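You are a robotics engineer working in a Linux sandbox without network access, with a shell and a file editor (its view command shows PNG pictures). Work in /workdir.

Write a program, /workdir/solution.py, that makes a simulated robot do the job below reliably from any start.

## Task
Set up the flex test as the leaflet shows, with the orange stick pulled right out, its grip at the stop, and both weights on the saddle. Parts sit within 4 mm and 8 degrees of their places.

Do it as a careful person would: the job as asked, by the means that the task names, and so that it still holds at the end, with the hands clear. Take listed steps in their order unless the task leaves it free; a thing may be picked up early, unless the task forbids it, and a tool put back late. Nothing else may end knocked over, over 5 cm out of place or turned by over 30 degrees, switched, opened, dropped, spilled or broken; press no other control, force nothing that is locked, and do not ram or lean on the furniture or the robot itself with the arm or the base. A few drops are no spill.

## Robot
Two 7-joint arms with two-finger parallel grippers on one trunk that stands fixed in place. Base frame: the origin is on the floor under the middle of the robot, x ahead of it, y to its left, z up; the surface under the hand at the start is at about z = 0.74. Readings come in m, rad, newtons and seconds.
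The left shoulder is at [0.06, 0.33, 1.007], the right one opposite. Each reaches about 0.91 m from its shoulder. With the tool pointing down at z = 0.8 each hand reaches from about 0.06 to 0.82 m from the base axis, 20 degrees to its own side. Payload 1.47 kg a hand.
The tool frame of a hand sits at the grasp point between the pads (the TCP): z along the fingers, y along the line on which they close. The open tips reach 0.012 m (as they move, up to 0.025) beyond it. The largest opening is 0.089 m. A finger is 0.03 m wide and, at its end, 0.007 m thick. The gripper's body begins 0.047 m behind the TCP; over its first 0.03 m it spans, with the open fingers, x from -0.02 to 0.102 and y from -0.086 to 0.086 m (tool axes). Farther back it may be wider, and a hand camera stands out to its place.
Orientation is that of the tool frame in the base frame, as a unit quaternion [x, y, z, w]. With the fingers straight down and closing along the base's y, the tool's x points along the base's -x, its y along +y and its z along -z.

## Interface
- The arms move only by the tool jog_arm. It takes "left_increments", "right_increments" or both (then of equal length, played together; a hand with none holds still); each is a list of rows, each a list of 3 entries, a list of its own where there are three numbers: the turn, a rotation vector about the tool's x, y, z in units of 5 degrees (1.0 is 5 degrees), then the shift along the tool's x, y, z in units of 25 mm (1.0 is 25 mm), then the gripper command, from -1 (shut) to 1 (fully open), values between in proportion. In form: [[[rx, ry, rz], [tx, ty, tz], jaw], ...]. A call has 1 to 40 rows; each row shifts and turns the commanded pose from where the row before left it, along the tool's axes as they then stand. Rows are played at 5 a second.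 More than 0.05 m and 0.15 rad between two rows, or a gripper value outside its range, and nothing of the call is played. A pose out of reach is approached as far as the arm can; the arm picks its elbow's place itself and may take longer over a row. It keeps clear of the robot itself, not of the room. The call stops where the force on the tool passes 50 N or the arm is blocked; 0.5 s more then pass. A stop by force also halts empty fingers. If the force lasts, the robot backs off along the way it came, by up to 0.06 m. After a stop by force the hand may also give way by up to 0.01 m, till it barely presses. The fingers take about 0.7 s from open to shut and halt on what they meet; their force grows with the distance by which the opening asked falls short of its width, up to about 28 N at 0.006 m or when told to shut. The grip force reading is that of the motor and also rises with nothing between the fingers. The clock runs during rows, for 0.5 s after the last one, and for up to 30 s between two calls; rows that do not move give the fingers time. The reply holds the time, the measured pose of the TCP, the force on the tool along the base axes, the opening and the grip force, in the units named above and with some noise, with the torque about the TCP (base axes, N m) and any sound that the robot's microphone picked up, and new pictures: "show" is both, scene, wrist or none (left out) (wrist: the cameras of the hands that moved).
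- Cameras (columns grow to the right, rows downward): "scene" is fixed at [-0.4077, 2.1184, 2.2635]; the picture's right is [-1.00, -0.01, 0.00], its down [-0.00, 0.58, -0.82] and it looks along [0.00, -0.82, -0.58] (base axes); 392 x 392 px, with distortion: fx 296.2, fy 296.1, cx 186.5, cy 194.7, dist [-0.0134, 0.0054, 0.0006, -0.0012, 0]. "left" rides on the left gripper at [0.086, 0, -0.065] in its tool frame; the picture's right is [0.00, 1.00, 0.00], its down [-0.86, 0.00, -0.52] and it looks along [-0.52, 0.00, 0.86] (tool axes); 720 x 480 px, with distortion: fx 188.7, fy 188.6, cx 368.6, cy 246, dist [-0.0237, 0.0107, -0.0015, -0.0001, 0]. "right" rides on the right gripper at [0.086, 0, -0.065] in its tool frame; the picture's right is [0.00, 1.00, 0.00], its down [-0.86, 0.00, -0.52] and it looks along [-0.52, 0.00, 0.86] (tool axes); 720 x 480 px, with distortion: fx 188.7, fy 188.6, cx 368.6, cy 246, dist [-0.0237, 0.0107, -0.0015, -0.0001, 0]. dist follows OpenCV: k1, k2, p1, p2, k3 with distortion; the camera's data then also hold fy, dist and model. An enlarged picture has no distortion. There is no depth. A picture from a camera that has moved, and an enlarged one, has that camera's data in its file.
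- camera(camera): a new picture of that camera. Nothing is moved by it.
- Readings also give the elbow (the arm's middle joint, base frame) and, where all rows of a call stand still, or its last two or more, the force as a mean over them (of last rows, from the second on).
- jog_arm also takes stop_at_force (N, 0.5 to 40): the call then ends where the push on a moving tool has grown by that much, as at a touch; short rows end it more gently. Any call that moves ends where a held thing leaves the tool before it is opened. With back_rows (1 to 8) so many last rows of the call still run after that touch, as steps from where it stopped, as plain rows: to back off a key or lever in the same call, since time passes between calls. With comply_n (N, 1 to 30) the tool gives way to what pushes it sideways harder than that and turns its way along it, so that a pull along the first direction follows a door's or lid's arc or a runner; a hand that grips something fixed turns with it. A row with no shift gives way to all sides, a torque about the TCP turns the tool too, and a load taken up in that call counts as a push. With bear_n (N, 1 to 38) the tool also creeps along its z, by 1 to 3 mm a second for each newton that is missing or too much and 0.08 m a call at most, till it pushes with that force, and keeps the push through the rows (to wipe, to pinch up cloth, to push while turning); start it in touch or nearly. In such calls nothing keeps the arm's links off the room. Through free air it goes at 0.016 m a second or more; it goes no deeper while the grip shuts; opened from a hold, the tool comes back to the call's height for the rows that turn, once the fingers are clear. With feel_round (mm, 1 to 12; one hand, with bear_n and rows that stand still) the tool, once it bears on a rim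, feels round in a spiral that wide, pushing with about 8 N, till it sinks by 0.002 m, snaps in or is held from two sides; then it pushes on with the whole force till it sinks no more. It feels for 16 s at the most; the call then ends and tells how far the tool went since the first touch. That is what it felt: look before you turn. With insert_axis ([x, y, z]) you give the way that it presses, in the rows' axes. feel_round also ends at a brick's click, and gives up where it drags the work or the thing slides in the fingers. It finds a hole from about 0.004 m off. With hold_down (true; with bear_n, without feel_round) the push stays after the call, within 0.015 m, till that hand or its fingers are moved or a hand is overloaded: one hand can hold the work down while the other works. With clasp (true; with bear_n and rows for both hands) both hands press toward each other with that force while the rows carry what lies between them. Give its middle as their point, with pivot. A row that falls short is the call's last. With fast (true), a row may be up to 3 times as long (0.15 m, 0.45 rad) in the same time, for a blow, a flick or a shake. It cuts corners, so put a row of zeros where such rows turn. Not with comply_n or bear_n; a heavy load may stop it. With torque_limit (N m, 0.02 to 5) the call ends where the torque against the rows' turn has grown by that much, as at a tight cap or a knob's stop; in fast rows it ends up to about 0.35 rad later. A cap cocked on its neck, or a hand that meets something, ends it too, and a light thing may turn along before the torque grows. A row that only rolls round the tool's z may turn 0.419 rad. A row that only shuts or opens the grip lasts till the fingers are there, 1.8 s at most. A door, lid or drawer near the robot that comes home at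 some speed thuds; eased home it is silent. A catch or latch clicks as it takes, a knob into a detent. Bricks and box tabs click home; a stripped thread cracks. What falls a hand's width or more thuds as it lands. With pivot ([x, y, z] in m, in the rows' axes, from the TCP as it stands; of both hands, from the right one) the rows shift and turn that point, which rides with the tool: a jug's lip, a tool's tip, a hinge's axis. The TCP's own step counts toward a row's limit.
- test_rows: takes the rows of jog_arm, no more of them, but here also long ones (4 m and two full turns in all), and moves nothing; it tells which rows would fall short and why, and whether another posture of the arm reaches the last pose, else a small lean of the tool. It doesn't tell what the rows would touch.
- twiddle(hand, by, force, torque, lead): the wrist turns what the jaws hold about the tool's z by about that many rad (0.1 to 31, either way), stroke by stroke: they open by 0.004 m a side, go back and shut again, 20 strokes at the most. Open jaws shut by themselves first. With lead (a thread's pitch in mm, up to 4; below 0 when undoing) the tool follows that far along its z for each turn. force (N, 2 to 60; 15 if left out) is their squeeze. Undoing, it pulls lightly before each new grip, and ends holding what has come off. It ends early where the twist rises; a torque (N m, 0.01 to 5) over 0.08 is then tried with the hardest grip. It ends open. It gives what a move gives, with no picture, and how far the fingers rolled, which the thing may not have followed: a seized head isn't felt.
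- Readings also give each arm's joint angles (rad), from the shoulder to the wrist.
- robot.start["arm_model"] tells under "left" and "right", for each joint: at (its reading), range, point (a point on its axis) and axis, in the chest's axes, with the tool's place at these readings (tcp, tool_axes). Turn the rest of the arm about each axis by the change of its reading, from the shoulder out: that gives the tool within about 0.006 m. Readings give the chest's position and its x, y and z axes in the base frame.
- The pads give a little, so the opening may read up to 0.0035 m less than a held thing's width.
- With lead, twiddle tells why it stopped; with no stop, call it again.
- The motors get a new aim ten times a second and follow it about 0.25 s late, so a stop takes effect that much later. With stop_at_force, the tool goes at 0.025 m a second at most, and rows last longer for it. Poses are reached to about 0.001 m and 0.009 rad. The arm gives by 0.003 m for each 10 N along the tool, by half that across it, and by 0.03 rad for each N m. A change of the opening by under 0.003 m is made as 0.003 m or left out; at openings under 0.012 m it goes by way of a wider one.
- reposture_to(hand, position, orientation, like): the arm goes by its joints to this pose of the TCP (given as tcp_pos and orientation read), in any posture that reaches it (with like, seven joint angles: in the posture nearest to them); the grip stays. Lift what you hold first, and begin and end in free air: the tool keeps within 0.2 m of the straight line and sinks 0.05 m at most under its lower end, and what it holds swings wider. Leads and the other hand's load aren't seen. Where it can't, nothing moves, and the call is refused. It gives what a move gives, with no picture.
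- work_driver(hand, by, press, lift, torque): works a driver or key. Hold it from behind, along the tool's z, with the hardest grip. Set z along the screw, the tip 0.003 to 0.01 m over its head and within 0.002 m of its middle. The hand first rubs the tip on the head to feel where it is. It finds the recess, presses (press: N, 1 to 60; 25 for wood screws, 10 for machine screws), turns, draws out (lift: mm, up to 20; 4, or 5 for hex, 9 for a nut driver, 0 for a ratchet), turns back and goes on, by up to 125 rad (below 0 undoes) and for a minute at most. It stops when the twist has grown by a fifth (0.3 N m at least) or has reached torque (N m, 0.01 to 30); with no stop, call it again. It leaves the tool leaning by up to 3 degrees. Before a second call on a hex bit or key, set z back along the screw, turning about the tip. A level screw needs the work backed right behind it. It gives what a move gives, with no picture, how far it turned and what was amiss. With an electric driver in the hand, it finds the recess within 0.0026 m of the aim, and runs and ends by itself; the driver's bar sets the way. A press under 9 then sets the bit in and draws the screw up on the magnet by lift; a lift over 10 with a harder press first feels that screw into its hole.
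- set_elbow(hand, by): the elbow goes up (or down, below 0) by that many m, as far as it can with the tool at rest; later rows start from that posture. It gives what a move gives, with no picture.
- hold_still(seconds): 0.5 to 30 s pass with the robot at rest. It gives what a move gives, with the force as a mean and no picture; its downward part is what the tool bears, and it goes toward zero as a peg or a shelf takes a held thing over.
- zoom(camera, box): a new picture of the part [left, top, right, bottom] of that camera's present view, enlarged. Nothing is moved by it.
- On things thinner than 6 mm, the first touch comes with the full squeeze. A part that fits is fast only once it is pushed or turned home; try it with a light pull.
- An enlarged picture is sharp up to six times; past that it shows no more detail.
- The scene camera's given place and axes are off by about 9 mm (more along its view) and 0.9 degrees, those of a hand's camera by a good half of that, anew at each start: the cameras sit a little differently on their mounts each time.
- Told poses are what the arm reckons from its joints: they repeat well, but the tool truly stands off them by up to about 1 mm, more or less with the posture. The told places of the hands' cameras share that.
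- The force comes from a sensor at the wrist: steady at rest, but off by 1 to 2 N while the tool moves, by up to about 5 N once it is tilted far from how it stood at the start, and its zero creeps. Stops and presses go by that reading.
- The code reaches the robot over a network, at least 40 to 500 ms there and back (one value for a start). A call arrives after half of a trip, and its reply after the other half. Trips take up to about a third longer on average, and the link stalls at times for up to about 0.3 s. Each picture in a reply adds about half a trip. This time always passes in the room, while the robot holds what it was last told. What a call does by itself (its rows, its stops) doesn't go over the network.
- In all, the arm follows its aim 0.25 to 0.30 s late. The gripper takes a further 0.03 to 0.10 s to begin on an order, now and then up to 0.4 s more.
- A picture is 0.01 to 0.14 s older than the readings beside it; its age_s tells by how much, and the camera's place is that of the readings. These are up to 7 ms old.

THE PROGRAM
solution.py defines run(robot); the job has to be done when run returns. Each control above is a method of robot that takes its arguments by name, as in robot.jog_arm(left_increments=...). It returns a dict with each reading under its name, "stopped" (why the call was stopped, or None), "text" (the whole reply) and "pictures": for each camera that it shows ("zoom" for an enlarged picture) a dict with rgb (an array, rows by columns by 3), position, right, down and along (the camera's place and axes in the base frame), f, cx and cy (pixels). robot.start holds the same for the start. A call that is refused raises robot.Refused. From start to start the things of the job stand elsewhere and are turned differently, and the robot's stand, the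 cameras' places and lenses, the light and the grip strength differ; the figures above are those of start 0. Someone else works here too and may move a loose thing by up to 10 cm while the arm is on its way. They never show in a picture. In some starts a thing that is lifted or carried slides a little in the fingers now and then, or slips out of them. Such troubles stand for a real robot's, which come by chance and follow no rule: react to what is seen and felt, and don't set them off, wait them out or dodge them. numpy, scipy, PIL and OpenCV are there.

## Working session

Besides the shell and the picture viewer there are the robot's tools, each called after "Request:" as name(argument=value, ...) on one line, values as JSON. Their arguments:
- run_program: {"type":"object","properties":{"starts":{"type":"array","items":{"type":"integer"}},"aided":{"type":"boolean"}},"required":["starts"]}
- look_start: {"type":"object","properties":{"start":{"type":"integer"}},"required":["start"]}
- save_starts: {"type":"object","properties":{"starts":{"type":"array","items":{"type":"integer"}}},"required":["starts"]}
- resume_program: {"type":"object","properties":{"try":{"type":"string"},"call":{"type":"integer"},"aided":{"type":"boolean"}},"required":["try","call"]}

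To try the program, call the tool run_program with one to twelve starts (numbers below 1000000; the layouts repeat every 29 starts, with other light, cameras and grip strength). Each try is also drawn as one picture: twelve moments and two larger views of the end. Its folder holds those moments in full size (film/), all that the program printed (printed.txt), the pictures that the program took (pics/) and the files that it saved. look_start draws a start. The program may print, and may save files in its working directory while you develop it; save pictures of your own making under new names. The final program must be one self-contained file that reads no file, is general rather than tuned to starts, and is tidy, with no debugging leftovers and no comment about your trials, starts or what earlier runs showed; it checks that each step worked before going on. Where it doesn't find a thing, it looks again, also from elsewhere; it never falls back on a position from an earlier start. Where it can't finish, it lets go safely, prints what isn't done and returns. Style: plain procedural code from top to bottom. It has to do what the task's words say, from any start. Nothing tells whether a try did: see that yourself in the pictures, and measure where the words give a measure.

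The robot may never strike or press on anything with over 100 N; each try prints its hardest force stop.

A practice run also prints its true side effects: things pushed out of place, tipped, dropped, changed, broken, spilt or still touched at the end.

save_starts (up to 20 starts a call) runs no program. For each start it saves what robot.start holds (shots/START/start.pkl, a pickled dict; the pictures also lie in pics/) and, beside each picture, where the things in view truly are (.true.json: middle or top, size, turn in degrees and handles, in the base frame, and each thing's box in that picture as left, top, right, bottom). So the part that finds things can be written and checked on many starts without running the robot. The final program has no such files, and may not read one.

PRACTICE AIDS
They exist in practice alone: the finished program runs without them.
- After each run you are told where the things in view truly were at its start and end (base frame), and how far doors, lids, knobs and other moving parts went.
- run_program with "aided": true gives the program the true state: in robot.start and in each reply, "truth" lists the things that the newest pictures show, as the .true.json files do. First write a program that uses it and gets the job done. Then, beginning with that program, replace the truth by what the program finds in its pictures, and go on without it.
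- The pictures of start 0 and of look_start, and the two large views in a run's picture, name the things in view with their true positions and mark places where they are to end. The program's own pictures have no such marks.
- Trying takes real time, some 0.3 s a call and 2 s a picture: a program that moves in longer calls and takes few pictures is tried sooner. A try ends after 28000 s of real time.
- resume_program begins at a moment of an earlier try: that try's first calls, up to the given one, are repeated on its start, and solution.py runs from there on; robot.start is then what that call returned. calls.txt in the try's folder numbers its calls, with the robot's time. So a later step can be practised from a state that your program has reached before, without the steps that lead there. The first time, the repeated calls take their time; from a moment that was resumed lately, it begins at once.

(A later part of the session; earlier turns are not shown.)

```bash
cd /workdir && cat build.sh && wc -l src/*.py dev/*.py && cat src/a_geometry.py src/b_shapes.py
```

```text
#!/bin/bash
cd /workdir; if [ "$1" = final ]; then cat src/*.py > solution.py; else cat src/*.py dev/hooks.py $1 > solution.py; fi; python3 -c "import solution" && wc -l solution.py
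  170 src/a_geometry.py
  152 src/b_shapes.py
  150 src/c_fit.py
  208 src/c_see.py
  168 src/d_arm.py
  126 src/e_plan.py
  120 src/f_find.py
  192 src/g_parts.py
  140 src/h_stick.py
   17 src/i_main.py
   65 dev/base.py
   31 dev/collect.py
   91 dev/dims.py
   29 dev/e1.py
    7 dev/ed.py
   64 dev/hooks.py
   25 dev/lib.py
   10 dev/mont.py
    9 dev/run1.py
   18 dev/show.py
 1792 total
import functools
import itertools

import cv2
import numpy as np
from scipy.spatial import ConvexHull
from scipy.spatial.transform import Rotation

MM = 0.001
X, Y, Z = np.eye(3)


# ---------------------------------------------------------------- poses (4 x 4 matrices)

def frame(place=(0, 0, 0), turn=np.eye(3)):
    pose = np.eye(4)
    pose[:3, :3], pose[:3, 3] = turn, place
    return pose


def shift(x=0.0, y=0.0, z=0.0):
    return frame((x, y, z))


def spin(axis, degrees):
    return frame(turn=Rotation.from_rotvec(np.asarray(axis) * np.radians(degrees)).as_matrix())


def twist(step):
    return frame(step[:3], Rotation.from_rotvec(step[3:]).as_matrix())


def untwist(pose):
    return np.r_[pose[:3, 3], Rotation.from_matrix(pose[:3, :3]).as_rotvec()]


def inverse(pose):
    return frame(-pose[:3, :3].T @ pose[:3, 3], pose[:3, :3].T)


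def apply(pose, points):
    return np.asarray(points) @ pose[:3, :3].T + pose[:3, 3]


def unit(vector):
    return vector / np.maximum(np.linalg.norm(vector, axis=-1, keepdims=True), 1e-12)


def bearing(vector):
    return np.degrees(np.arctan2(vector[1], vector[0]))


def nearest_turn(angle, to):
    return to + (angle - to + 180) % 360 - 180


def slope(pose):
    return np.degrees(np.arccos(np.clip(pose[2, 2], -1, 1)))


# ---------------------------------------------------------------- shapes (built in mm, kept in m)
# A shape is a set of convex solids, with points on its visible edges and its round shafts.
# It is told by the first of its colours, which all its solids have unless "tinted" lists some.

def new_shape(spacing, *colours):
    return {"spacing": spacing, "points": np.zeros((0, 3)), "tangents": np.zeros((0, 3)),
            "shafts": [], "corners": [], "planes": [], "colours": colours}


def add_edge_points(shape, points, tangents):
    shape["points"] = np.vstack([shape["points"], points * MM])
    shape["tangents"] = np.vstack([shape["tangents"], np.broadcast_to(tangents, points.shape)])


def spread(length, spacing):
    count = max(1, round(length / spacing))
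    return (np.arange(count) + 0.5) / count


def add_line(shape, a, b):
    a, b = np.array(a, float), np.array(b, float)
    share = spread(np.linalg.norm(b - a), shape["spacing"])
    add_edge_points(shape, a + share[:, None] * (b - a), unit(b - a))


def circle(axis, count):
    angle = np.arange(count)[:, None] * 2 * np.pi / count
    return np.cos(angle) * np.cross(Y, axis) + np.sin(angle) * Y


def add_ring(shape, centre, axis, radius):
    spokes = circle(axis, 16 if radius < 6 else 32 if radius < 15 else 72)
    add_edge_points(shape, np.array(centre) + radius * spokes, np.cross(axis, spokes))


def add_solid(shape, corners):
    corners = np.array(corners, float) * MM
    shape["corners"].append(corners)
    shape["planes"].append(np.unique(ConvexHull(corners).equations.round(6), axis=0))


def add_profile(shape, outline, x0, x1):
    """Edges of an outline in (y, z) drawn out along x."""
    for a, b in zip(outline, outline[1:] + outline[:1]):
        add_line(shape, (x0, *a), (x1, *a))
        add_line(shape, (x0, *a), (x0, *b))
        add_line(shape, (x1, *a), (x1, *b))


def add_block(shape, xs, ys, zs, edges=True):
    add_solid(shape, list(itertools.product(xs, ys, zs)))
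    if edges:
        add_profile(shape, [(ys[0], zs[0]), (ys[1], zs[0]), (ys[1], zs[1]), (ys[0], zs[1])], *xs)


def add_shaft(shape, foot, axis, radius, length, rims=(0, 1)):
    foot = np.array(foot, float)
    spokes = radius * circle(axis, 16 if radius < 15 else 36)
    add_solid(shape, np.vstack([foot + spokes, foot + spokes + axis * length]))
    stations = spread(length, min(shape["spacing"], 2.5)) * length
    shape["shafts"].append((foot * MM, axis, radius * MM, stations * MM))
    for end in rims:
        add_ring(shape, foot + axis * length * end, axis, radius)


def edge_points(shape, eye):
    """Edge points and their tangents, with the shafts' outlines as seen from eye."""
    points, tangents = [shape["points"]], [shape["tangents"]]
    for foot, axis, radius, stations in shape["shafts"]:
        out = eye - foot - axis * ((eye - foot) @ axis)
        cos = min(radius / np.linalg.norm(out), 1)
        for side in (-1, 1):
            rim = cos * unit(out) + side * np.sqrt(1 - cos * cos) * np.cross(axis, unit(out))
            points.append(foot + radius * rim + stations[:, None] * axis)
            tangents.append(np.tile(axis, (len(stations), 1)))
    return np.vstack(points), np.vstack(tangents)


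def hidden(shape, eye, points, margin):
    """Which points the shape, grown by margin, hides from eye (all in the shape's frame)."""
    covered = np.zeros(len(points), bool)
    for planes in shape["planes"]:
        start = planes[:, :3] @ eye + planes[:, 3] - margin
        rate = (points - eye) @ planes[:, :3].T + 1e-12
        cross = -start / rate
        covered |= np.where(rate < 0, cross, 0).max(1).clip(0) < np.where(rate > 0, cross, 1).min(1).clip(None, 1)
    return covered


def distance_to(shape, points):
    """A lower bound on each point's distance from the shape; below zero inside it."""
    return np.min([(points @ planes[:, :3].T + planes[:, 3]).max(1) for planes in shape["planes"]], axis=0)


def surface_points(shape):
    if "surface" not in shape:
        sides = [foot + radius * spoke + stations[::2, None] * axis
                 for foot, axis, radius, stations in shape["shafts"] for spoke in circle(axis, 6)]
        shape["surface"] = np.vstack([shape["points"][::2]] + sides + [corners[:8] for corners in shape["corners"]])
    return shape["surface"]


def gap_between(shape, pose, other_shape, other_pose):
    """About the least distance between two shapes; one that is over 0.05 m may be given too short."""
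    relative = inverse(other_pose) @ pose
    points, others = apply(relative, surface_points(shape)), surface_points(other_shape)
    apart = np.maximum(points.min(0) - others.max(0), others.min(0) - points.max(0)).max()
    if apart > 0.05:
        return apart
    return min(distance_to(other_shape, points).min(), distance_to(shape, apply(inverse(relative), others)).min())


# ---------------------------------------------------------------- the kit and the hand

BED_TOP, STOP_FACE, PIN_TOP, POST_TOP = 20, -242, 37.5, 114
GRIP_PINS, TIP_PINS, POSTS = -185, 205, 21
STICK_AXIS, SADDLE_SEAT, SADDLE_TOP, SADDLE_PIN, WEIGHT_TOP = 62, 69, 13.7, 56, 16
TRAVEL = 120
TABLE = 0.74
MAX_OPENING, JAW_ROOM, PICK_HOVER, RELAY_COST = 0.0889, 0.014, 0.07, 5
CAMERA_IN_TOOL = shift(0.086, 0, -0.065) @ spin(Y, -31.15) @ spin(Z, 90)


def add_pin(shape, x, y, foot, top, radius, chamfer):
    add_shaft(shape, (x, y, foot), Z, radius, top - chamfer - foot)
    add_ring(shape, (x, y, top), Z, radius - chamfer)
    add_solid(shape, np.vstack([(x, y, top - cut) + circle(Z, 12) * (radius - chamfer + cut) for cut in (0, chamfer)]))


def bed_shape():
    shape = new_shape(3, "black")
    add_block(shape, (-249.4, 249.4), (-49.4, 49.4), (2.4, BED_TOP))
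    add_block(shape, (-249.7, STOP_FACE - 0.5), (-15.8, 15.8), (BED_TOP, 76))
    for side in (-1, 1):
        add_pin(shape, GRIP_PINS, side * 26, BED_TOP, PIN_TOP, 2.95, 1.45)
        add_pin(shape, TIP_PINS, side * 20, BED_TOP, PIN_TOP, 2.95, 1.45)
        add_pin(shape, POSTS, side * 33, BED_TOP, POST_TOP, 3.95, 1.8)
    shape["tinted"] = [1]
    return shape


def rest_shape(hole, top, groove, colour):
    shape = new_shape(1.5, colour)
    end, wall, flange, face = hole + 6.8, hole - 6.95, 11.6, 12.93
    half = [(end, 0), (end, flange), (wall, flange), (wall, top), (wall - 2.05, top)]
    add_profile(shape, half + [(0, groove)] + [(-y, z) for y, z in half[::-1]], -face, face)
    add_block(shape, (-face, face), (-end, end), (0, flange), edges=False)
    for side in (-1, 1):
        cheek = [(-2, 0), (wall, 0), (wall, top), (wall - 2.05, top), (-2, groove - 2)]
        add_solid(shape, [(x, side * y, z) for x in (-face, face) for y, z in cheek])
        add_ring(shape, (0, side * hole, flange), Z, 3.65)
    return shape


def saddle_shape():
    shape = new_shape(1.5, "red")
    add_block(shape, (-21.8, 21.8), (-41.9, 41.9), (0, SADDLE_TOP))
    for side in (-1, 1):
        add_shaft(shape, (0, side * 33, SADDLE_TOP), Z, 7.85, 16)
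        add_ring(shape, (0, side * 33, SADDLE_TOP + 16), Z, 4.4)
    add_pin(shape, 0, 0, SADDLE_TOP, SADDLE_PIN - 0.2, 3.95, 1.85)
    return shape


def weight_shape():
    shape = new_shape(1.5, "brass")
    add_shaft(shape, (0, 0, 0.3), Z, 21.95, WEIGHT_TOP - 0.6)
    for z in (0, WEIGHT_TOP):
        add_ring(shape, (0, 0, z), Z, 4.65)
    return shape


def stick_shape(middle=None, tip=None):
    """The stick along x from its butt, its two sections drawn out by so many mm; without these, its handle end."""
    shape = new_shape(2.5, *(("orange", "black") if middle is None else ("black", "orange")))
    pieces = [(1.4, 118.7, 11.8, (0, 1)), (118.7, 202.8, 8.27, ()), (202.8, 216, 9.6, (0,))]
    if middle is not None:
        both = middle + tip
        pieces += [(216, 218.5 + middle, 7.25, ()), (218.5 + middle, 231.5 + middle, 8.65, (0, 1)),
                   (231.5 + middle, 233.7 + both, 6, ()), (233.7 + both, 258.7 + both, 7.7, (0, 1)),
                   (258.7 + both, 266 + both, 3, ())]
    for start, end, radius, rims in pieces:
        add_shaft(shape, (start, 0, 0), X, radius, end - start, rims)
    shape["tinted"] = [0] if middle is None else [2, 4, 6]
    return shape


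def board_shape(length, width):
    shape = new_shape(5)
    add_block(shape, (-length / 2, length / 2), (-width / 2, width / 2), (0, 9))
    return shape


def leaflet_shape():
    shape = new_shape(6, "black", "blue", "red", "orange", "brass")
    add_solid(shape, [(x, y, z) for y in (-210, 210) for x, z in [(0, 0), (190, 0), (148, 263)]])
    sheet = [(0.5, -210, 1), (0.5, 210, 1), (148, 210, 263), (148, -210, 263)]
    for a, b in zip(sheet, sheet[1:] + sheet[:1]):
        add_line(shape, a, b)
    return shape


def finger_tip(width):
    """How far the finger tips reach beyond the TCP at an opening (m)."""
    return np.sqrt(0.055 ** 2 - (width / 2 - 0.009) ** 2) - 0.0312


def hand_shape(width, whole=True):
    return hand_shape_mm(round(width / MM * 2) / 2, whole)


@functools.lru_cache(maxsize=None)
def hand_shape_mm(width, whole):
    shape = new_shape(6, "black")
    pad, tip = width / 2, finger_tip(width * MM) / MM
    for side in (-1, 1):
        add_block(shape, (-16, 16), (side * pad, side * (pad + 7)), (tip - 41, tip))
        add_block(shape, (-8, 8), (side * (pad + 7), side * (pad + 14)), (tip - 45, tip - 13))
        knuckle = [(pad + 2, tip - 41), (pad + 18, tip - 37), (pad + 35, tip - 60), (45, -95), (12, -70)]
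        add_solid(shape, [(x, side * y, z) for x in (-13, 13) for y, z in knuckle])
        add_profile(shape, [(side * y, z) for y, z in knuckle], -13, 13)
    add_block(shape, (-23, 23), (-60, 60), (-80, -47))
    if whole:
        add_block(shape, (-52, 52), (-52, 52), (-247, -75))
        add_block(shape, (21, 104), (-24, 24), (-100, -47))
    return shape


def finger_outline(width):
    """The edges of the fingers that the hand's own camera sees against the room."""
    shape = new_shape(1)
    pad, tip = width / MM / 2, finger_tip(width) / MM
    for side in (-1, 1):
        for a, b in [((-15.1, 0, -6), (-15.1, 0, -31)), ((-10, 0, 0), (10, 0, 0)),
                     ((15.57, 6.92, -6), (15.57, 6.92, -12)), ((7.52, 13.9, -18), (7.52, 13.9, -31)),
                     ((14.93, 3, -0.57), (14.93, 5.5, -0.57))]:
            add_line(shape, *[(x, side * (pad + y), tip + z) for x, y, z in (a, b)])
    return shape


# Each part: its colour, the turns about z that leave it the same, how it may lie toppled, and its holds.
# A hold is the yaw of the jaws, the width, the lowest and highest level gripped (mm) and a cost.
REST_TOPPLED = [spin(Y, 90), spin(X, 114), spin(X, 180)]
WEIGHT = {"shape": weight_shape(), "turns": range(0, 360, 15), "toppled": [spin(X, 90)],
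          "holds": [(0, 44, 2.5, 16, 0)]}
KIT = {"grip rest": {"shape": rest_shape(26, 41.5, 24.5, "black"), "turns": (0, 180),
                     "toppled": REST_TOPPLED, "holds": [(90, 26, 8, 36, 0), (0, 38, 20, 41, 0.3)]},
       "tip rest": {"shape": rest_shape(20, 44.35, 33.25, "blue"), "turns": (0, 180),
                    "toppled": REST_TOPPLED, "holds": [(90, 26, 12, 40, 0), (0, 26, 20, 44, 0.3)]},
       "stick": {"shape": stick_shape()},
       "saddle": {"shape": saddle_shape(), "turns": (0, 180),
                  "toppled": [spin(Y, 90), spin(Y, 113), spin(X, 92), spin(X, 145)],
                  "holds": [(90, 44, 2.5, 13.7, 0), (90, 8, 20, 54, 1)] + [(yaw, 8, 32, 54, 2) for yaw in (0, 45, 135)]},
       "first weight": WEIGHT, "second weight": WEIGHT}
BED = bed_shape()

# Where each part goes on the bed (x, z), and how far over that it first meets its pins (mm).
SEATS = {"grip rest": (GRIP_PINS, BED_TOP, PIN_TOP - BED_TOP),
         "tip rest": (TIP_PINS, BED_TOP, PIN_TOP - BED_TOP),
         "saddle": (POSTS, SADDLE_SEAT, POST_TOP - SADDLE_SEAT),
         "first weight": (POSTS, SADDLE_SEAT + SADDLE_TOP, SADDLE_PIN - SADDLE_TOP),
         "second weight": (POSTS, SADDLE_SEAT + SADDLE_TOP + WEIGHT_TOP, SADDLE_PIN - SADDLE_TOP - WEIGHT_TOP)}
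```

```bash
cd /workdir && cat src/c_fit.py src/c_see.py
```

```text
# ---------------------------------------------------------------- fitting shapes to pictures
# A thing is a shape with a pose: in the base frame, or in a tool frame when it has a "hand".

def new_thing(shape, pose, hand=None):
    return {"shape": shape, "pose": pose, "hand": hand}


def new_shot(picture, hand, width):
    rgb, f = picture["rgb"], picture["f"]
    if "dist" in picture:
        lens = np.array([[f, 0, picture["cx"]], [0, picture["fy"], picture["cy"]], [0, 0, 1]])
        ideal = lens.copy()
        ideal[1, 1] = f
        rgb = cv2.undistort(rgb, lens, np.array(picture["dist"], float), None, ideal)
    axes = Rotation.from_matrix(np.column_stack([picture["right"], picture["down"], picture["along"]]))
    told = frame(picture["position"], axes.as_matrix())
    return {"rgb": rgb, "f": f, "centre": np.array([picture["cx"], picture["cy"]]) - 0.5, "hand": hand,
            "told": told, "tool": told @ inverse(CAMERA_IN_TOOL), "width": width, "blurred": {}}


def camera_pose(shot):
    return shot["told"] @ mounts[shot["hand"]]["pose"]


def pose_in_base(thing, shot):
    if thing["hand"] is None:
        return thing["pose"]
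    return shot["tool"] @ thing["pose"]


def to_pixels(shot, points):
    """Pixels of points given in the camera's frame."""
    return shot["centre"] + shot["f"] * points[..., :2] / np.maximum(points[..., 2:], 1e-3)


def project(shot, points):
    return to_pixels(shot, apply(inverse(camera_pose(shot)), points))


def on_level(shot, pixels, z):
    """Where the rays through pixels meet the level z."""
    camera = camera_pose(shot)
    slopes = (np.asarray(pixels) - shot["centre"]) / shot["f"]
    rays = np.concatenate([slopes, np.ones_like(slopes[..., :1])], -1) @ camera[:3, :3].T
    return camera[:3, 3] + rays * (z - camera[2, 3]) / np.minimum(rays[..., 2:], -1e-3)


def blurred(shot, sigma):
    if sigma not in shot["blurred"]:
        shot["blurred"][sigma] = cv2.GaussianBlur(np.log(shot["rgb"].astype(np.float32) + 30), (0, 0), sigma)
    return shot["blurred"][sigma]


def own_hand(shot):
    return new_thing(hand_shape(shot["width"], whole=False), np.eye(4), shot["hand"])


def visible_edges(shot, thing, screens):
    """The thing's edge points in view: own frame, camera frame, pixels, normals in the picture."""
    pose, camera = pose_in_base(thing, shot), camera_pose(shot)
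    eye = apply(inverse(pose), camera[:3, 3])
    points, tangents = edge_points(thing["shape"], eye)
    to_camera = inverse(camera) @ pose
    seen = apply(to_camera, points)
    pixels = to_pixels(shot, seen)
    along = to_pixels(shot, apply(to_camera, points + tangents * 1e-4)) - pixels
    size = np.array(shot["rgb"].shape[1::-1])
    keep = (seen[:, 2] > 0.03) & (pixels > 6).all(1) & (pixels < size - 7).all(1)
    keep &= np.linalg.norm(along, axis=1) > 0.2e-4 * shot["f"] / np.maximum(seen[:, 2], 0.03)
    keep[keep] = ~hidden(thing["shape"], eye, points[keep], -0.15 * MM)
    for screen in [] if thing is shot.get("fingers") else screens + [own_hand(shot)]:
        if screen is not thing and screen["hand"] in (None, shot["hand"]):
            back = inverse(pose_in_base(screen, shot))
            keep[keep] = ~hidden(screen["shape"], apply(back, camera[:3, 3]), apply(back @ pose, points[keep]),
                                 -0.15 * MM)
    return points[keep], seen[keep], pixels[keep], unit(along[keep])[:, ::-1] * [1, -1]


def edge_candidates(shot, pixels, normals, reach):
    """Offsets along the normals at which the picture has edges, and how clear these are."""
    sigma = 1.2 if reach < 10 else 2.0
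    offsets = np.arange(-reach - 2, reach + 3.0)
    across = pixels[:, None] + offsets[:, None] * normals[:, None]
    profile = 0
    for aside in (-3, 0, 3):
        grid = (across + aside * normals[:, None, ::-1] * [1, -1]).astype(np.float32)
        profile = profile + cv2.remap(blurred(shot, sigma), grid, None, cv2.INTER_LINEAR,
                                      borderMode=cv2.BORDER_REPLICATE) / 3
    rise = np.linalg.norm(profile[:, 2:] - profile[:, :-2], axis=2) * sigma
    before, middle, after = rise[:, :-2], rise[:, 1:-1], rise[:, 2:]
    peak = (middle >= before) & (middle > after) & (middle > 0.035)
    exact = offsets[2:-2] + np.where(peak, 0.5 * (after - before) / (2 * middle - before - after + 1e-9), 0)
    return exact, np.where(peak, middle ** 2 / (middle ** 2 + 0.12 ** 2), 0)


def jacobian(points, pull):
    return np.hstack([pull, np.cross(points, pull)])


def fit(shots, loose, fixed=(), screens=(), reaches=(24, 12, 6, 3)):
    """Moves the loose things (and camera mounts) till their edges lie on those of the pictures.

    loose holds pairs of a thing and how far it may stray from its pose (mm and degrees, own axes).
    """
    homes = [thing["pose"] for thing, _ in loose]
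    firmness = 1 / (np.array([play for _, play in loose]) * np.r_[[MM] * 3, [np.pi / 180] * 3]).ravel() ** 2
    column = {id(thing): 6 * k for k, (thing, _) in enumerate(loose)}
    things = [thing for thing, _ in loose if "shape" in thing] + list(fixed)
    for reach in reaches:
        rows, offsets, clarity = [], [], []
        for shot in shots:
            present = [thing for thing in things if thing["hand"] in (None, shot["hand"])]
            for thing in [shot["fingers"]] if "fingers" in shot else present:
                own, seen, pixels, normals = visible_edges(shot, thing, present + list(screens))
                if len(own) == 0:
                    continue
                pull = np.c_[normals, -(normals * seen[:, :2]).sum(1) / seen[:, 2]] * shot["f"] / seen[:, 2:]
                row = np.zeros((len(own), len(firmness)))
                if id(thing) in column:
                    turn = (inverse(camera_pose(shot)) @ pose_in_base(thing, shot))[:3, :3]
                    row[:, column[id(thing)]:][:, :6] = jacobian(own, pull @ turn)
                if id(mounts[shot["hand"]]) in column:
                    row[:, column[id(mounts[shot["hand"]])]:][:, :6] = -jacobian(seen, pull)
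                found = edge_candidates(shot, pixels, normals, reach)
                rows.append(row), offsets.append(found[0]), clarity.append(found[1])
        if not rows:
            return
        rows, offsets, clarity = np.vstack(rows), np.vstack(offsets), np.vstack(clarity)
        strayed = np.concatenate([untwist(inverse(home) @ thing["pose"]) for home, (thing, _) in zip(homes, loose)])
        step = np.zeros(len(firmness))
        for blur in reach * np.array([0.6, 0.6, 0.45, 0.45, 0.3, 0.3]):
            chance = clarity * np.exp(-0.5 * ((offsets - (rows @ step)[:, None]) / blur) ** 2)
            best = np.arange(len(rows)), chance.argmax(1)
            weighted = rows.T * chance[best] / (blur + 2) ** 2
            step = np.linalg.solve(weighted @ rows + np.diag(firmness), weighted @ offsets[best] - firmness * strayed)
        for k, (thing, _) in enumerate(loose):
            thing["pose"] = thing["pose"] @ twist(step[6 * k:6 * k + 6])


def agreement(shots, thing, screens=()):
    """The share of the thing's edge points in view that lie on an edge of the pictures, and their number."""
    hits = []
    for shot in shots:
        _, _, pixels, normals = visible_edges(shot, thing, list(screens))
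        if len(pixels):
            offsets, clarity = edge_candidates(shot, pixels, normals, 3)
            hits.extend(((clarity > 0.15) & (np.abs(offsets) < 2)).any(1))
    return (np.mean(hits) if hits else 0.0), len(hits)


# ---------------------------------------------------------------- recognising things by colour and outline

def learn_table_colour(shot):
    places = [(x, y, TABLE) for x in np.arange(0.3, 0.7, 0.01) for y in np.arange(-0.3, 0.6, 0.01)]
    light = np.log(sample(shot["rgb"].astype(np.float32), project(shot, places)[None])[0] + 8)
    light = light[np.isfinite(light).all(1)]
    table_colour[shot["hand"]] = np.median(light - light[:, 1:2], axis=0) + np.median(light[:, 1])


def sample(image, pixels):
    return cv2.remap(image, pixels.astype(np.float32), None, cv2.INTER_LINEAR, borderValue=(np.nan,) * 3)


def colour_mask(shot, colour):
    light = np.log(cv2.GaussianBlur(shot["rgb"].astype(np.float32), (0, 0), 0.7) + 8) - table_colour[shot["hand"]]
    level, red, blue = light[..., 1], light[..., 0] - light[..., 1], light[..., 2] - light[..., 1]
    grey = (red < 0.25) & (blue > -0.35) & (blue - red < 0.2)
    return {"blue": blue - red > 0.3,
            "red": (red > 0.5) & (blue > -0.55 * red),
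            "orange": (red > 0.42) & (blue < -0.65 * red) & (blue > -1.6 * red),
            "brass": blue + 0.8 * red < -0.36,
            "black": grey & (level < -0.75),
            "dim": grey & (level < -0.4),
            "wood": (red - blue > 0.22) & (level > -0.6)}[colour]


def reduced(shot, scale):
    small = cv2.resize(shot["rgb"], None, fx=scale, fy=scale, interpolation=cv2.INTER_AREA)
    return dict(shot, rgb=small, f=shot["f"] * scale, centre=(shot["centre"] + 0.5) * scale - 0.5, blurred={})


def tinted(shape):
    return [shape["corners"][k] for k in shape["tinted"]] if "tinted" in shape else shape["corners"]


def silhouette(shot, thing, solids=None):
    """The pixels that a thing's tinted solids, or the given ones, cover."""
    mask = np.zeros(shot["rgb"].shape[:2], np.uint8)
    to_camera = inverse(camera_pose(shot)) @ pose_in_base(thing, shot)
    for corners in solids or tinted(thing["shape"]):
        seen = apply(to_camera, corners)
        if seen[:, 2].max() > 0.01:
            cv2.fillConvexPoly(mask, cv2.convexHull((to_pixels(shot, seen) * 16).astype(np.int32)), 1, shift=4)
    return mask


def screens_for(name, hand):
    return [thing for other, thing in world.items() if other != name and thing["hand"] in (None, hand)]


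def evidence(shot, name, colour):
    """Per pixel: 1 where the thing's colour shows, -1 where it does not, 0 where that cannot be told."""
    found = colour_mask(shot, colour)
    votes = np.where(found, 1, np.where(colour_mask(shot, "dim"), 0, -1) if colour == "black" else -1).astype(np.float32)
    for other, thing in [("hand", own_hand(shot))] + list(world.items()):
        if other not in (name, "board") and thing["hand"] in (None, shot["hand"]):
            standing = thing["shape"]["corners"][other == "bed":]
            cover = cv2.dilate(silhouette(shot, thing, standing), np.ones((3, 3))) > 0
            votes[cover if colour in thing["shape"]["colours"] else cover & ~found] = 0
    return votes


def patches(shot, name):
    """Places on the table where a patch of the thing's colour and about its size shows, the likeliest first."""
    votes = evidence(shot, name, KIT[name]["shape"]["colours"][0])
    _, _, stats, middles = cv2.connectedComponentsWithStats((votes > 0).astype(np.uint8))
    found = []
    for area, middle in zip(stats[1:, cv2.CC_STAT_AREA], middles[1:]):
        place = on_level(shot, middle, TABLE + 0.025)
        ray = apply(inverse(camera_pose(shot)), place)
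        size = area * (ray[2] / shot["f"]) ** 2 * ray[2] / np.linalg.norm(ray) / 0.002
        if 0.15 < size < 3.5 and 0.15 < place[0] < 0.95 and -0.55 < place[1] < 0.85:
            found.append((abs(np.log(size)), place))
    return [place for _, place in sorted(found, key=lambda entry: entry[0])]


def overlap(shot, votes, thing):
    """How well the thing's silhouette and the patch of colour that it touches cover each other (0 to 1)."""
    inside = silhouette(shot, thing) > 0
    labels = cv2.connectedComponents((votes > 0).astype(np.uint8))[1]
    near = cv2.dilate(inside.astype(np.uint8), np.ones((13, 13))) > 0
    patch = np.isin(labels, labels[inside]) & (votes > 0) & near
    return (patch & inside).sum() / max((patch | inside & (votes < 0)).sum(), 0.3 * inside.sum(), 1)


def outline_of(thing):
    return apply(thing["pose"], np.vstack(thing["shape"]["corners"]))


def middle_of(shape):
    corners = np.vstack(tinted(shape))
    return (corners.min(0) + corners.max(0)) / 2


def recognise(shot, name, guesses, play, slide=0, tries=6):
    """Ranks guesses by the thing's colour, each slid by up to slide mm, and fits the best; gives a score and a thing."""
    middle = middle_of(guesses[0]["shape"])
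    depth = apply(inverse(camera_pose(shot)) @ pose_in_base(guesses[0], shot), middle)[2]
    small = reduced(shot, np.clip(depth / shot["f"] / MM, 0.05, 1))
    votes, ranked = evidence(small, name, guesses[0]["shape"]["colours"][0]), []
    padded = np.pad(votes, slide)
    for guess in guesses:
        cover = silhouette(small, guess)
        left, top, width, height = cv2.boundingRect(cover)
        if width and slide:
            match = cv2.matchTemplate(padded[top:top + height + 2 * slide, left:left + width + 2 * slide],
                                      cover[top:top + height, left:left + width].astype(np.float32), cv2.TM_CCORR)
            _, score, _, corner = cv2.minMaxLoc(match)
            centre = apply(guess["pose"], middle)
            target = on_level(small, project(small, centre) + corner - slide, centre[2])
            ranked.append((score, dict(guess, pose=shift(*target - centre) @ guess["pose"])))
        elif width:
            ranked.append(((votes * cover).sum(), dict(guess)))
    ranked.sort(key=lambda entry: -entry[0])
    screens, results = screens_for(name, shot["hand"]), [(0, None)]
    for _, thing in ranked[:tries]:
        fit([shot], [(thing, play)], screens=screens, reaches=(20, 12, 6, 3))
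        share, count = agreement([shot], thing, screens)
        results.append((share * overlap(small, votes, thing) * (count > 40), thing))
    return max(results, key=lambda entry: entry[0])


def footing(place):
    """The level under a place, and the turns of a thing there that leans on the edge of the board or the bed."""
    level, leans = TABLE, []
    for name in ("board", "bed"):
        if name in world:
            half = world[name]["shape"]["corners"][0].max(0)
            local = apply(inverse(world[name]["pose"]), place)[:2]
            side = np.argmax(np.abs(local) - half[:2])
            beyond = abs(local[side]) - half[side]
            level = max(level, TABLE + half[2] * (beyond < 0))
            if abs(beyond) < 0.04:
                outward = world[name]["pose"][:3, side] * np.sign(local[side])
                leans += [spin(np.cross(Z, outward), angle) for angle in (12, 24)]
    return level, leans


def lying(name, turn, place, level):
    """The pose of a part that lies on a level, so turned, with its middle over place."""
    corners = apply(turn, np.vstack(KIT[name]["shape"]["corners"]))
    middle = apply(turn, middle_of(KIT[name]["shape"]))
    return shift(place[0] - middle[0], place[1] - middle[1], level - corners[:, 2].min()) @ turn


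def recognise_part(shot, name, place):
    """Tries the part upright, leaning on an edge and, failing these, toppled."""
    part, (level, leans) = KIT[name], footing(place)
    upright = [spin(Z, yaw) for yaw in ([0] if part is WEIGHT else range(0, 180, 10))]
    groups = [[lying(name, turn, place, level) for turn in upright],
              [lying(name, lean @ turn, place, TABLE) for lean in leans for turn in upright],
              [lying(name, spin(Z, yaw) @ turn, place, level) for turn in part["toppled"] for yaw in range(0, 360, 12)]]
    best = (0, None)
    for poses, enough in zip(groups, (1, 1, 0.72)):
        if poses and best[0] < enough:
            found = recognise(shot, name, [new_thing(part["shape"], pose) for pose in poses], (10, 10, 4, 5, 5, 10), 30)
            best = max(best, found, key=lambda entry: entry[0])
    if best[1]:
        ground(shot, best[1])
    return best


def ground(shot, thing):
    """Evens out a fitted pose with the knowledge that the thing rests on something."""
    pose = thing["pose"]
    lowest = outline_of(thing)[:, 2].min()
    level = max(lowest, TABLE)
    if slope(pose) < 6 and abs(pose[2, 3] - footing(pose[:3, 3])[0]) < 0.005:
        pose = shift(*pose[:3, 3]) @ spin(Z, bearing(pose[:3, 0]))
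        lowest, level = pose[2, 3], footing(pose[:3, 3])[0]
    ray = pose[:3, 3] - camera_pose(shot)[:3, 3]
    thing["pose"] = shift(*ray / ray[2] * (level - lowest)) @ pose


def recognise_stick(shot, place):
    shape = KIT["stick"]["shape"]
    guesses = [new_thing(shape, shift(*place) @ spin(Z, yaw) @ shift(*-middle_of(shape))) for yaw in range(0, 360, 5)]
    score, stick = recognise(shot, "stick", guesses, (10, 10, 15, 0.01, 3, 5), 30, tries=8)
    if stick is None:
        return 0, None
    points = visible_edges(shot, stick, [])[0]
    middle = apply(stick["pose"], (0.11, 0, 0))
    for level in TABLE + MM * np.array([12, 35, STICK_AXIS]):
        if abs(middle[2] - level) < 0.005 and slope(stick["pose"]) < 2.5:
            stick["pose"] = shift(*middle[:2], level) @ spin(Z, bearing(stick["pose"][:3, 0])) @ shift(-0.11)
            fit([shot], [(stick, (5, 5, 0.01, 0.01, 0.01, 2))], reaches=(6, 3))
    return score * ((points[:, 0] > 0.13).sum() > 25), stick


def scan(shot, image, rim, xs, ys, yaws):
    """Poses on the table, the best first, at which image is higher at the inner than at the outer points of rim."""
    places = np.array([(x, y, TABLE) for x in np.arange(*xs, 0.008) for y in np.arange(*ys, 0.008)])
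    found = []
    for yaw in yaws:
        points = places[:, None] + apply(spin(Z, yaw), np.reshape(rim, (-1, 3)) * MM)
        values = sample(image, project(shot, points)).reshape(len(places), -1, 2)
        score = np.nan_to_num(np.tanh((values[..., 0] - values[..., 1]) / 0.1)).mean(1)
        found.append((score.max(), shift(*places[score.argmax()]) @ spin(Z, yaw)))
    return [pose for _, pose in sorted(found, key=lambda entry: -entry[0])]


def rectangle_rim(length, width, z):
    rim = [[(x, side * (width / 2 + out), z) for out in (-7, 7)]
           for x in (spread(length, 35) - 0.5) * length for side in (-1, 1)]
    return rim + [[(side * (length / 2 + out), y, z) for out in (-7, 7)]
                  for y in (spread(width, 20) - 0.5) * width for side in (-1, 1)]
```

```bash
cd /workdir && cat src/d_arm.py src/e_plan.py
```

```text
# ---------------------------------------------------------------- moving the arms

SIDE = {"left": 1, "right": -1}
OTHER = {"left": "right", "right": "left"}
SHOULDER = {hand: np.array([0.06, 0.33 * side, 1.007]) for hand, side in SIDE.items()}
DOWN = spin(Y, 180)

link = {}
state = {}
jaws = {}
mounts = {}
table_colour = {}
bias = {}
world = {}


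class Trouble(Exception):
    """A step did not go as meant."""


def call(control, **arguments):
    reply = getattr(link["robot"], control)(**arguments)
    state.update({key: value for key, value in reply.items() if key != "pictures"})
    return reply


def reading(hand):
    return frame(state[hand + "_tcp_pos"], Rotation.from_quat(state[hand + "_orientation"]).as_matrix())


def tool(hand):
    """The tool's pose, in step with the told place of its camera."""
    return shift(*bias[hand]) @ reading(hand)


def opening(hand):
    return state[hand + "_gripper_width"]


def hand_pose(place, yaw):
    return shift(*place) @ spin(Z, yaw) @ DOWN


def lean_and_yaw(pose):
    """A tool's turn as a yaw (degrees) about the vertical, then a lean (a rotation vector)."""
    axis = np.cross(-Z, pose[:3, 2])
    lean = unit(axis) * np.arctan2(np.linalg.norm(axis), -pose[2, 2])
    return lean, bearing((twist(np.r_[0, 0, 0, -lean]) @ pose @ DOWN)[:3, 0])


def heading(hand, place):
    return bearing(np.asarray(place) - SHOULDER[hand])


def wrist_roll(hand, pose):
    """The last joint's angle (degrees from its middle) that a pose needs."""
    flange = apply(pose, (0, 0, -0.247))
    return nearest_turn(lean_and_yaw(pose)[1] - heading(hand, flange) - 180, 0)


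def arm_stretch(hand, pose):
    """The distance from the shoulder to the wrist that a pose needs."""
    flange, axis = apply(pose, (0, 0, -0.247)), pose[:3, 2]
    out = flange - SHOULDER[hand]
    return np.linalg.norm(out - 0.076 * unit(out - axis * (out @ axis)))


def within_reach(hand, pose):
    return 0.2 < arm_stretch(hand, pose) < 0.635 and abs(wrist_roll(hand, pose)) < 168


def unwound_yaw(hand, pose):
    return nearest_turn(lean_and_yaw(pose)[1], heading(hand, apply(pose, (0, 0, -0.247))) + 180 * SIDE[hand])


def present_yaw(hand):
    roll = 180 + np.degrees(state[hand + "_joint angles"][6])
    return nearest_turn(lean_and_yaw(tool(hand))[1], heading(hand, tool(hand)[:3, 3]) + SIDE[hand] * roll)


def path_through(hand, goals, stride=0.04, pivot=(0, 0, 0), short_way=False):
    """Poses, a row apart, from the present one through the goals; pivot moves in straight lines."""
    path, start, yaw = [], tool(hand), present_yaw(hand)
    for goal in goals:
        lean, (goal_lean, goal_yaw) = lean_and_yaw(start)[0], lean_and_yaw(goal)
        goal_yaw = nearest_turn(goal_yaw, yaw) if short_way else unwound_yaw(hand, goal)
        a, b = apply(start, pivot), apply(goal, pivot)
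        turn = np.linalg.norm(goal_lean - lean) + np.radians(abs(goal_yaw - yaw))
        count = int(max((np.linalg.norm(b - a) + turn * np.linalg.norm(pivot)) / stride, turn / 0.14)) + 1
        for share in np.arange(1, count + 1) / count:
            path.append(twist(np.r_[a + share * (b - a), lean + share * (goal_lean - lean)])
                        @ spin(Z, yaw + share * (goal_yaw - yaw)) @ DOWN @ shift(*-np.array(pivot)))
        start, yaw = goal, goal_yaw
    return path


def follow(hand, path, **options):
    """Plays a path and tells why it was stopped, if it was."""
    jaw = float(np.clip(2 * jaws[hand] / MAX_OPENING - 1, -1, 1))
    steps = [untwist(inverse(a) @ b) for a, b in zip([tool(hand)] + path, path)]
    rows = [[(np.degrees(step[3:]) / 5).tolist(), (step[:3] / 0.025).tolist(), jaw] for step in steps]
    for first in range(0, len(rows), 40):
        stopped = call("jog_arm", **{hand + "_increments": rows[first:first + 40]}, **options)["stopped"]
        if stopped:
            return stopped
    return None


def move(hand, goal, stride=0.02, **options):
    """A short, straight move that ends at rest."""
    return follow(hand, path_through(hand, [goal], stride, short_way=True) + [goal], **options)


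def set_jaws(hand, width):
    jaws[hand] = width
    follow(hand, [tool(hand)] * 5)


# ---------------------------------------------------------------- taking pictures

def shoot(hand, box=None):
    if box is None:
        picture = call("camera", camera=hand)["pictures"][hand]
    else:
        picture = call("zoom", camera=hand, box=[int(round(edge)) for edge in box])["pictures"]["zoom"]
    shot = new_shot(picture, hand, opening(hand))
    bias[hand] = shot["tool"][:3, 3] - reading(hand)[:3, 3]
    return shot


def shoot_at(hand, points, least=120):
    """An enlarged picture that takes in the points (base frame) with a margin."""
    seen = apply(inverse(tool(hand) @ CAMERA_IN_TOOL @ mounts[hand]["pose"]), points)
    pixels = to_pixels(link["wide"][hand], seen)
    size = np.array(link["wide"][hand]["rgb"].shape[1::-1])
    low, high = pixels.min(0), pixels.max(0)
    half = size / 2 * np.clip(max(((high - low + 16) / size).max(), least / size[0]), 0, 1)
    middle = np.clip((low + high) / 2, half, size - half)
    return shoot(hand, np.r_[middle - half, middle + half])


def calibrate(hand):
    """Finds how the hand's camera sits on its mount from pictures of the fingers."""
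    wide = link["wide"][hand]
    pad, tip = wide["width"] / MM / 2, finger_tip(wide["width"]) / MM
    rim = [((-13, 0, -z), (-20, -1, -z)) for z in range(4, 32, 3)]
    rim += [((14, 5, -z), (10, 17, -z)) for z in range(4, 32, 3)]
    rim += [((x, 0, -3), (x, -1, 3)) for x in range(-12, 13, 4)] + [((13, y, -3), (16, y, 2)) for y in (1, 3, 5)]
    rim = np.vstack([(np.array(rim) + (0, pad, tip)) * (MM, side * MM, MM) for side in (-1, 1)])
    dark = cv2.GaussianBlur(-np.log(wide["rgb"].max(2).clip(40, 110).astype(np.float32)), (0, 0), 0.8)
    offsets = np.array(list(itertools.product(np.arange(-21, 21.1, 1.5) * MM, repeat=3)))
    pixels = to_pixels(wide, apply(inverse(CAMERA_IN_TOOL), rim.reshape(-1, 3)) - offsets[:, None])
    contrast = np.nan_to_num(sample(dark, pixels).reshape(len(offsets), -1, 2) @ (1, -1)).mean(1)
    mounts[hand]["pose"] = frame(offsets[np.argsort(-contrast)[:8]].mean(0))

    shots, outlines = [], []
    for width in (MAX_OPENING, 0.03):
        set_jaws(hand, width)
        outline = new_thing(finger_outline(opening(hand)), np.eye(4), hand)
        points = outline["shape"]["points"]
        for part in ([points] if width < 0.05 else [points[points[:, 1] > 0], points[points[:, 1] < 0]]):
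            shots.append(shoot_at(hand, apply(tool(hand), part), least=170))
            shots[-1]["fingers"] = outline
    set_jaws(hand, MAX_OPENING)
    fit(shots, [(mounts[hand], (5, 5, 5, 0.6, 0.6, 0.6))], reaches=(24, 16, 10, 6, 4, 3, 3))
    return np.mean([agreement([shot], shot["fingers"])[0] for shot in shots]) > 0.7


# ---------------------------------------------------------------- keeping clear of things

PARKED = {"left": hand_pose((0.36, 0.58, 1.04), 150), "right": hand_pose((0.36, -0.52, 1.04), -150)}


def held_by(hand):
    return next((name for name, thing in world.items() if thing["hand"] == hand), None)


def clearance(shape, pose, names):
    gaps = [gap_between(shape, pose, world[name]["shape"], world[name]["pose"])
            for name in names if name in world and world[name]["hand"] is None]
    return min(gaps + [1.0])


def height_over_table(shape, pose):
    return apply(pose, surface_points(shape))[:, 2].min() - TABLE


def room_on_the_way(hand, pose):
    """The room around a hand and its load at a pose."""
    movers = [(hand_shape(max(jaws[hand], opening(hand))), pose)]
    if held_by(hand):
        load = world[held_by(hand)]
        movers.append((load["shape"], pose @ load["pose"]))
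    return min(min(clearance(*mover, world), height_over_table(*mover)) for mover in movers)


def at_height(pose, z):
    return shift(z=max(z - pose[2, 3], 0)) @ pose


def travel(hand, goal, margin=0.018, pivot=(0, 0, 0)):
    """Takes a hand up, across and down to goal, as low as leaves room on the way."""
    start, best = tool(hand), (-1, None)
    inward = shift(*(SHOULDER[hand] - (start[:3, 3] + goal[:3, 3]) / 2) * (0.25, 0.25, 0))
    for z in np.arange(min(start[2, 3], goal[2, 3]), 1.16, 0.02):
        first, last = at_height(start, z), at_height(goal, z)
        for goals in ([first, last], [first, inward @ first, inward @ last, last]):
            path = path_through(hand, goals, pivot=pivot)
            across = path[len(path_through(hand, [first])) - 1:]
            room = min(room_on_the_way(hand, pose) for pose in across[::2] + [last])
            strain = max(arm_stretch(hand, pose) for pose in across) - max(0.64, *(arm_stretch(hand, end) for end in (start, goal)))
            best = max(best, (min(room, margin) - max(strain, 0), goals), key=lambda entry: entry[0])
            if best[0] >= margin or room < margin and "leaflet" not in world:
                break
        if best[0] >= margin:
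            break
    stopped = follow(hand, path_through(hand, best[1] + [goal], pivot=pivot) + [goal])
    check_grip(hand)
    if stopped or np.linalg.norm(tool(hand)[:3, 3] - goal[:3, 3]) > 0.01:
        raise Trouble(f"the {hand} hand did not get through ({stopped})")


def park(hand):
    if np.linalg.norm(tool(hand)[:3, 3] - PARKED[hand][:3, 3]) > 0.02:
        travel(hand, PARKED[hand], margin=0.04)


def check_grip(hand):
    name = held_by(hand)
    if name and opening(hand) < world[name]["width"] - 0.006:
        del world[name]
        raise Trouble(f"the {name} slipped out of the {hand} hand")


# ---------------------------------------------------------------- choosing hand and hold

def grasps(name):
    """Ways to hold a part: the tool's pose in the part's frame, the width gripped and a cost."""
    found = []
    for (yaw, width, low, high, cost), pitch in itertools.product(KIT[name]["holds"], (0, 12, -12, 24, -24)):
        lean = np.radians(abs(pitch))
        tips = low + 10 * np.sin(lean) + 5 * (1 - np.cos(lean))
        level = (tips + high) / 2
        reach = (level - tips) / np.cos(lean) * MM - finger_tip(width * MM)
        pose = shift(z=level * MM) @ spin(Z, yaw) @ DOWN @ spin(Y, pitch) @ shift(z=reach)
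        found.append({"pose": pose, "width": width * MM, "cost": cost + (pitch / 20) ** 2})
    return found


def pose_cost(hand, pose, width, name, hover):
    """How awkward it is for a hand to stand at pose, its jaws just clear of width; infinite where it cannot."""
    above = shift(z=hover) @ pose
    if not (within_reach(hand, pose) and within_reach(hand, above)):
        return np.inf
    shape, lifted = hand_shape(width + JAW_ROOM), shift(z=0.004) @ pose
    under = min(clearance(shape, lifted, ("board", "bed")), height_over_table(shape, lifted))
    beside = clearance(shape, lifted, set(world) - {name, "board", "bed", "leaflet"})
    beside = min(beside, clearance(shape, pose, ["leaflet"]) - 0.008)
    if under < 0.004 or beside < 0.002:
        return np.inf
    stretch = max(arm_stretch(hand, pose), arm_stretch(hand, above))
    return (max(0.007 - under, 0) / 0.002 + (max(0.012 - beside, 0) / 0.006) ** 2 + (max(stretch - 0.6, 0) / 0.03) ** 2
            + (wrist_roll(hand, pose) / 170) ** 6)


def best_turn(hand, name, part_pose, grasp, hover):
    """Of a part's like poses, the one that suits a hand with this grasp best, with its cost."""
    poses = [part_pose @ spin(Z, turn) for turn in KIT[name]["turns"]]
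    costs = [pose_cost(hand, pose @ grasp["pose"], grasp["width"], name, hover) for pose in poses]
    return min(costs), poses[np.argmin(costs)]


def plan_pick(name, seat):
    """The hand and grasp for a part; if none also serves at its seat, one that serves to move it nearer."""
    plans = []
    for hand, grasp in itertools.product(SIDE, grasps(name)):
        cost, pose = best_turn(hand, name, world[name]["pose"], grasp, PICK_HOVER)
        if np.isfinite(cost):
            seat_cost = min(best_turn(hand, name, seat, grasp, 0.06)[0], RELAY_COST)
            plans.append({"hand": hand, "grasp": grasp, "tool": pose @ grasp["pose"], "direct": seat_cost < RELAY_COST,
                          "cost": cost + grasp["cost"] + seat_cost})
    if not plans:
        raise Trouble(f"no hand can get at the {name}")
    return min(plans, key=lambda plan: plan["cost"])


def free_spot(name):
    """A bare place on the table that both hands reach with ease."""
    spots = [shift(x, y, TABLE) for x in np.arange(0.3, 0.5, 0.02) for y in np.arange(-0.12, 0.2, 0.02)]
    room = [min(clearance(WEIGHT["shape"], spot, set(world) - {name}), 0.07)
            - 0.1 * np.linalg.norm(spot[:2, 3] - (0.42, 0.03)) for spot in spots]
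    return spots[np.argmax(room)]
```

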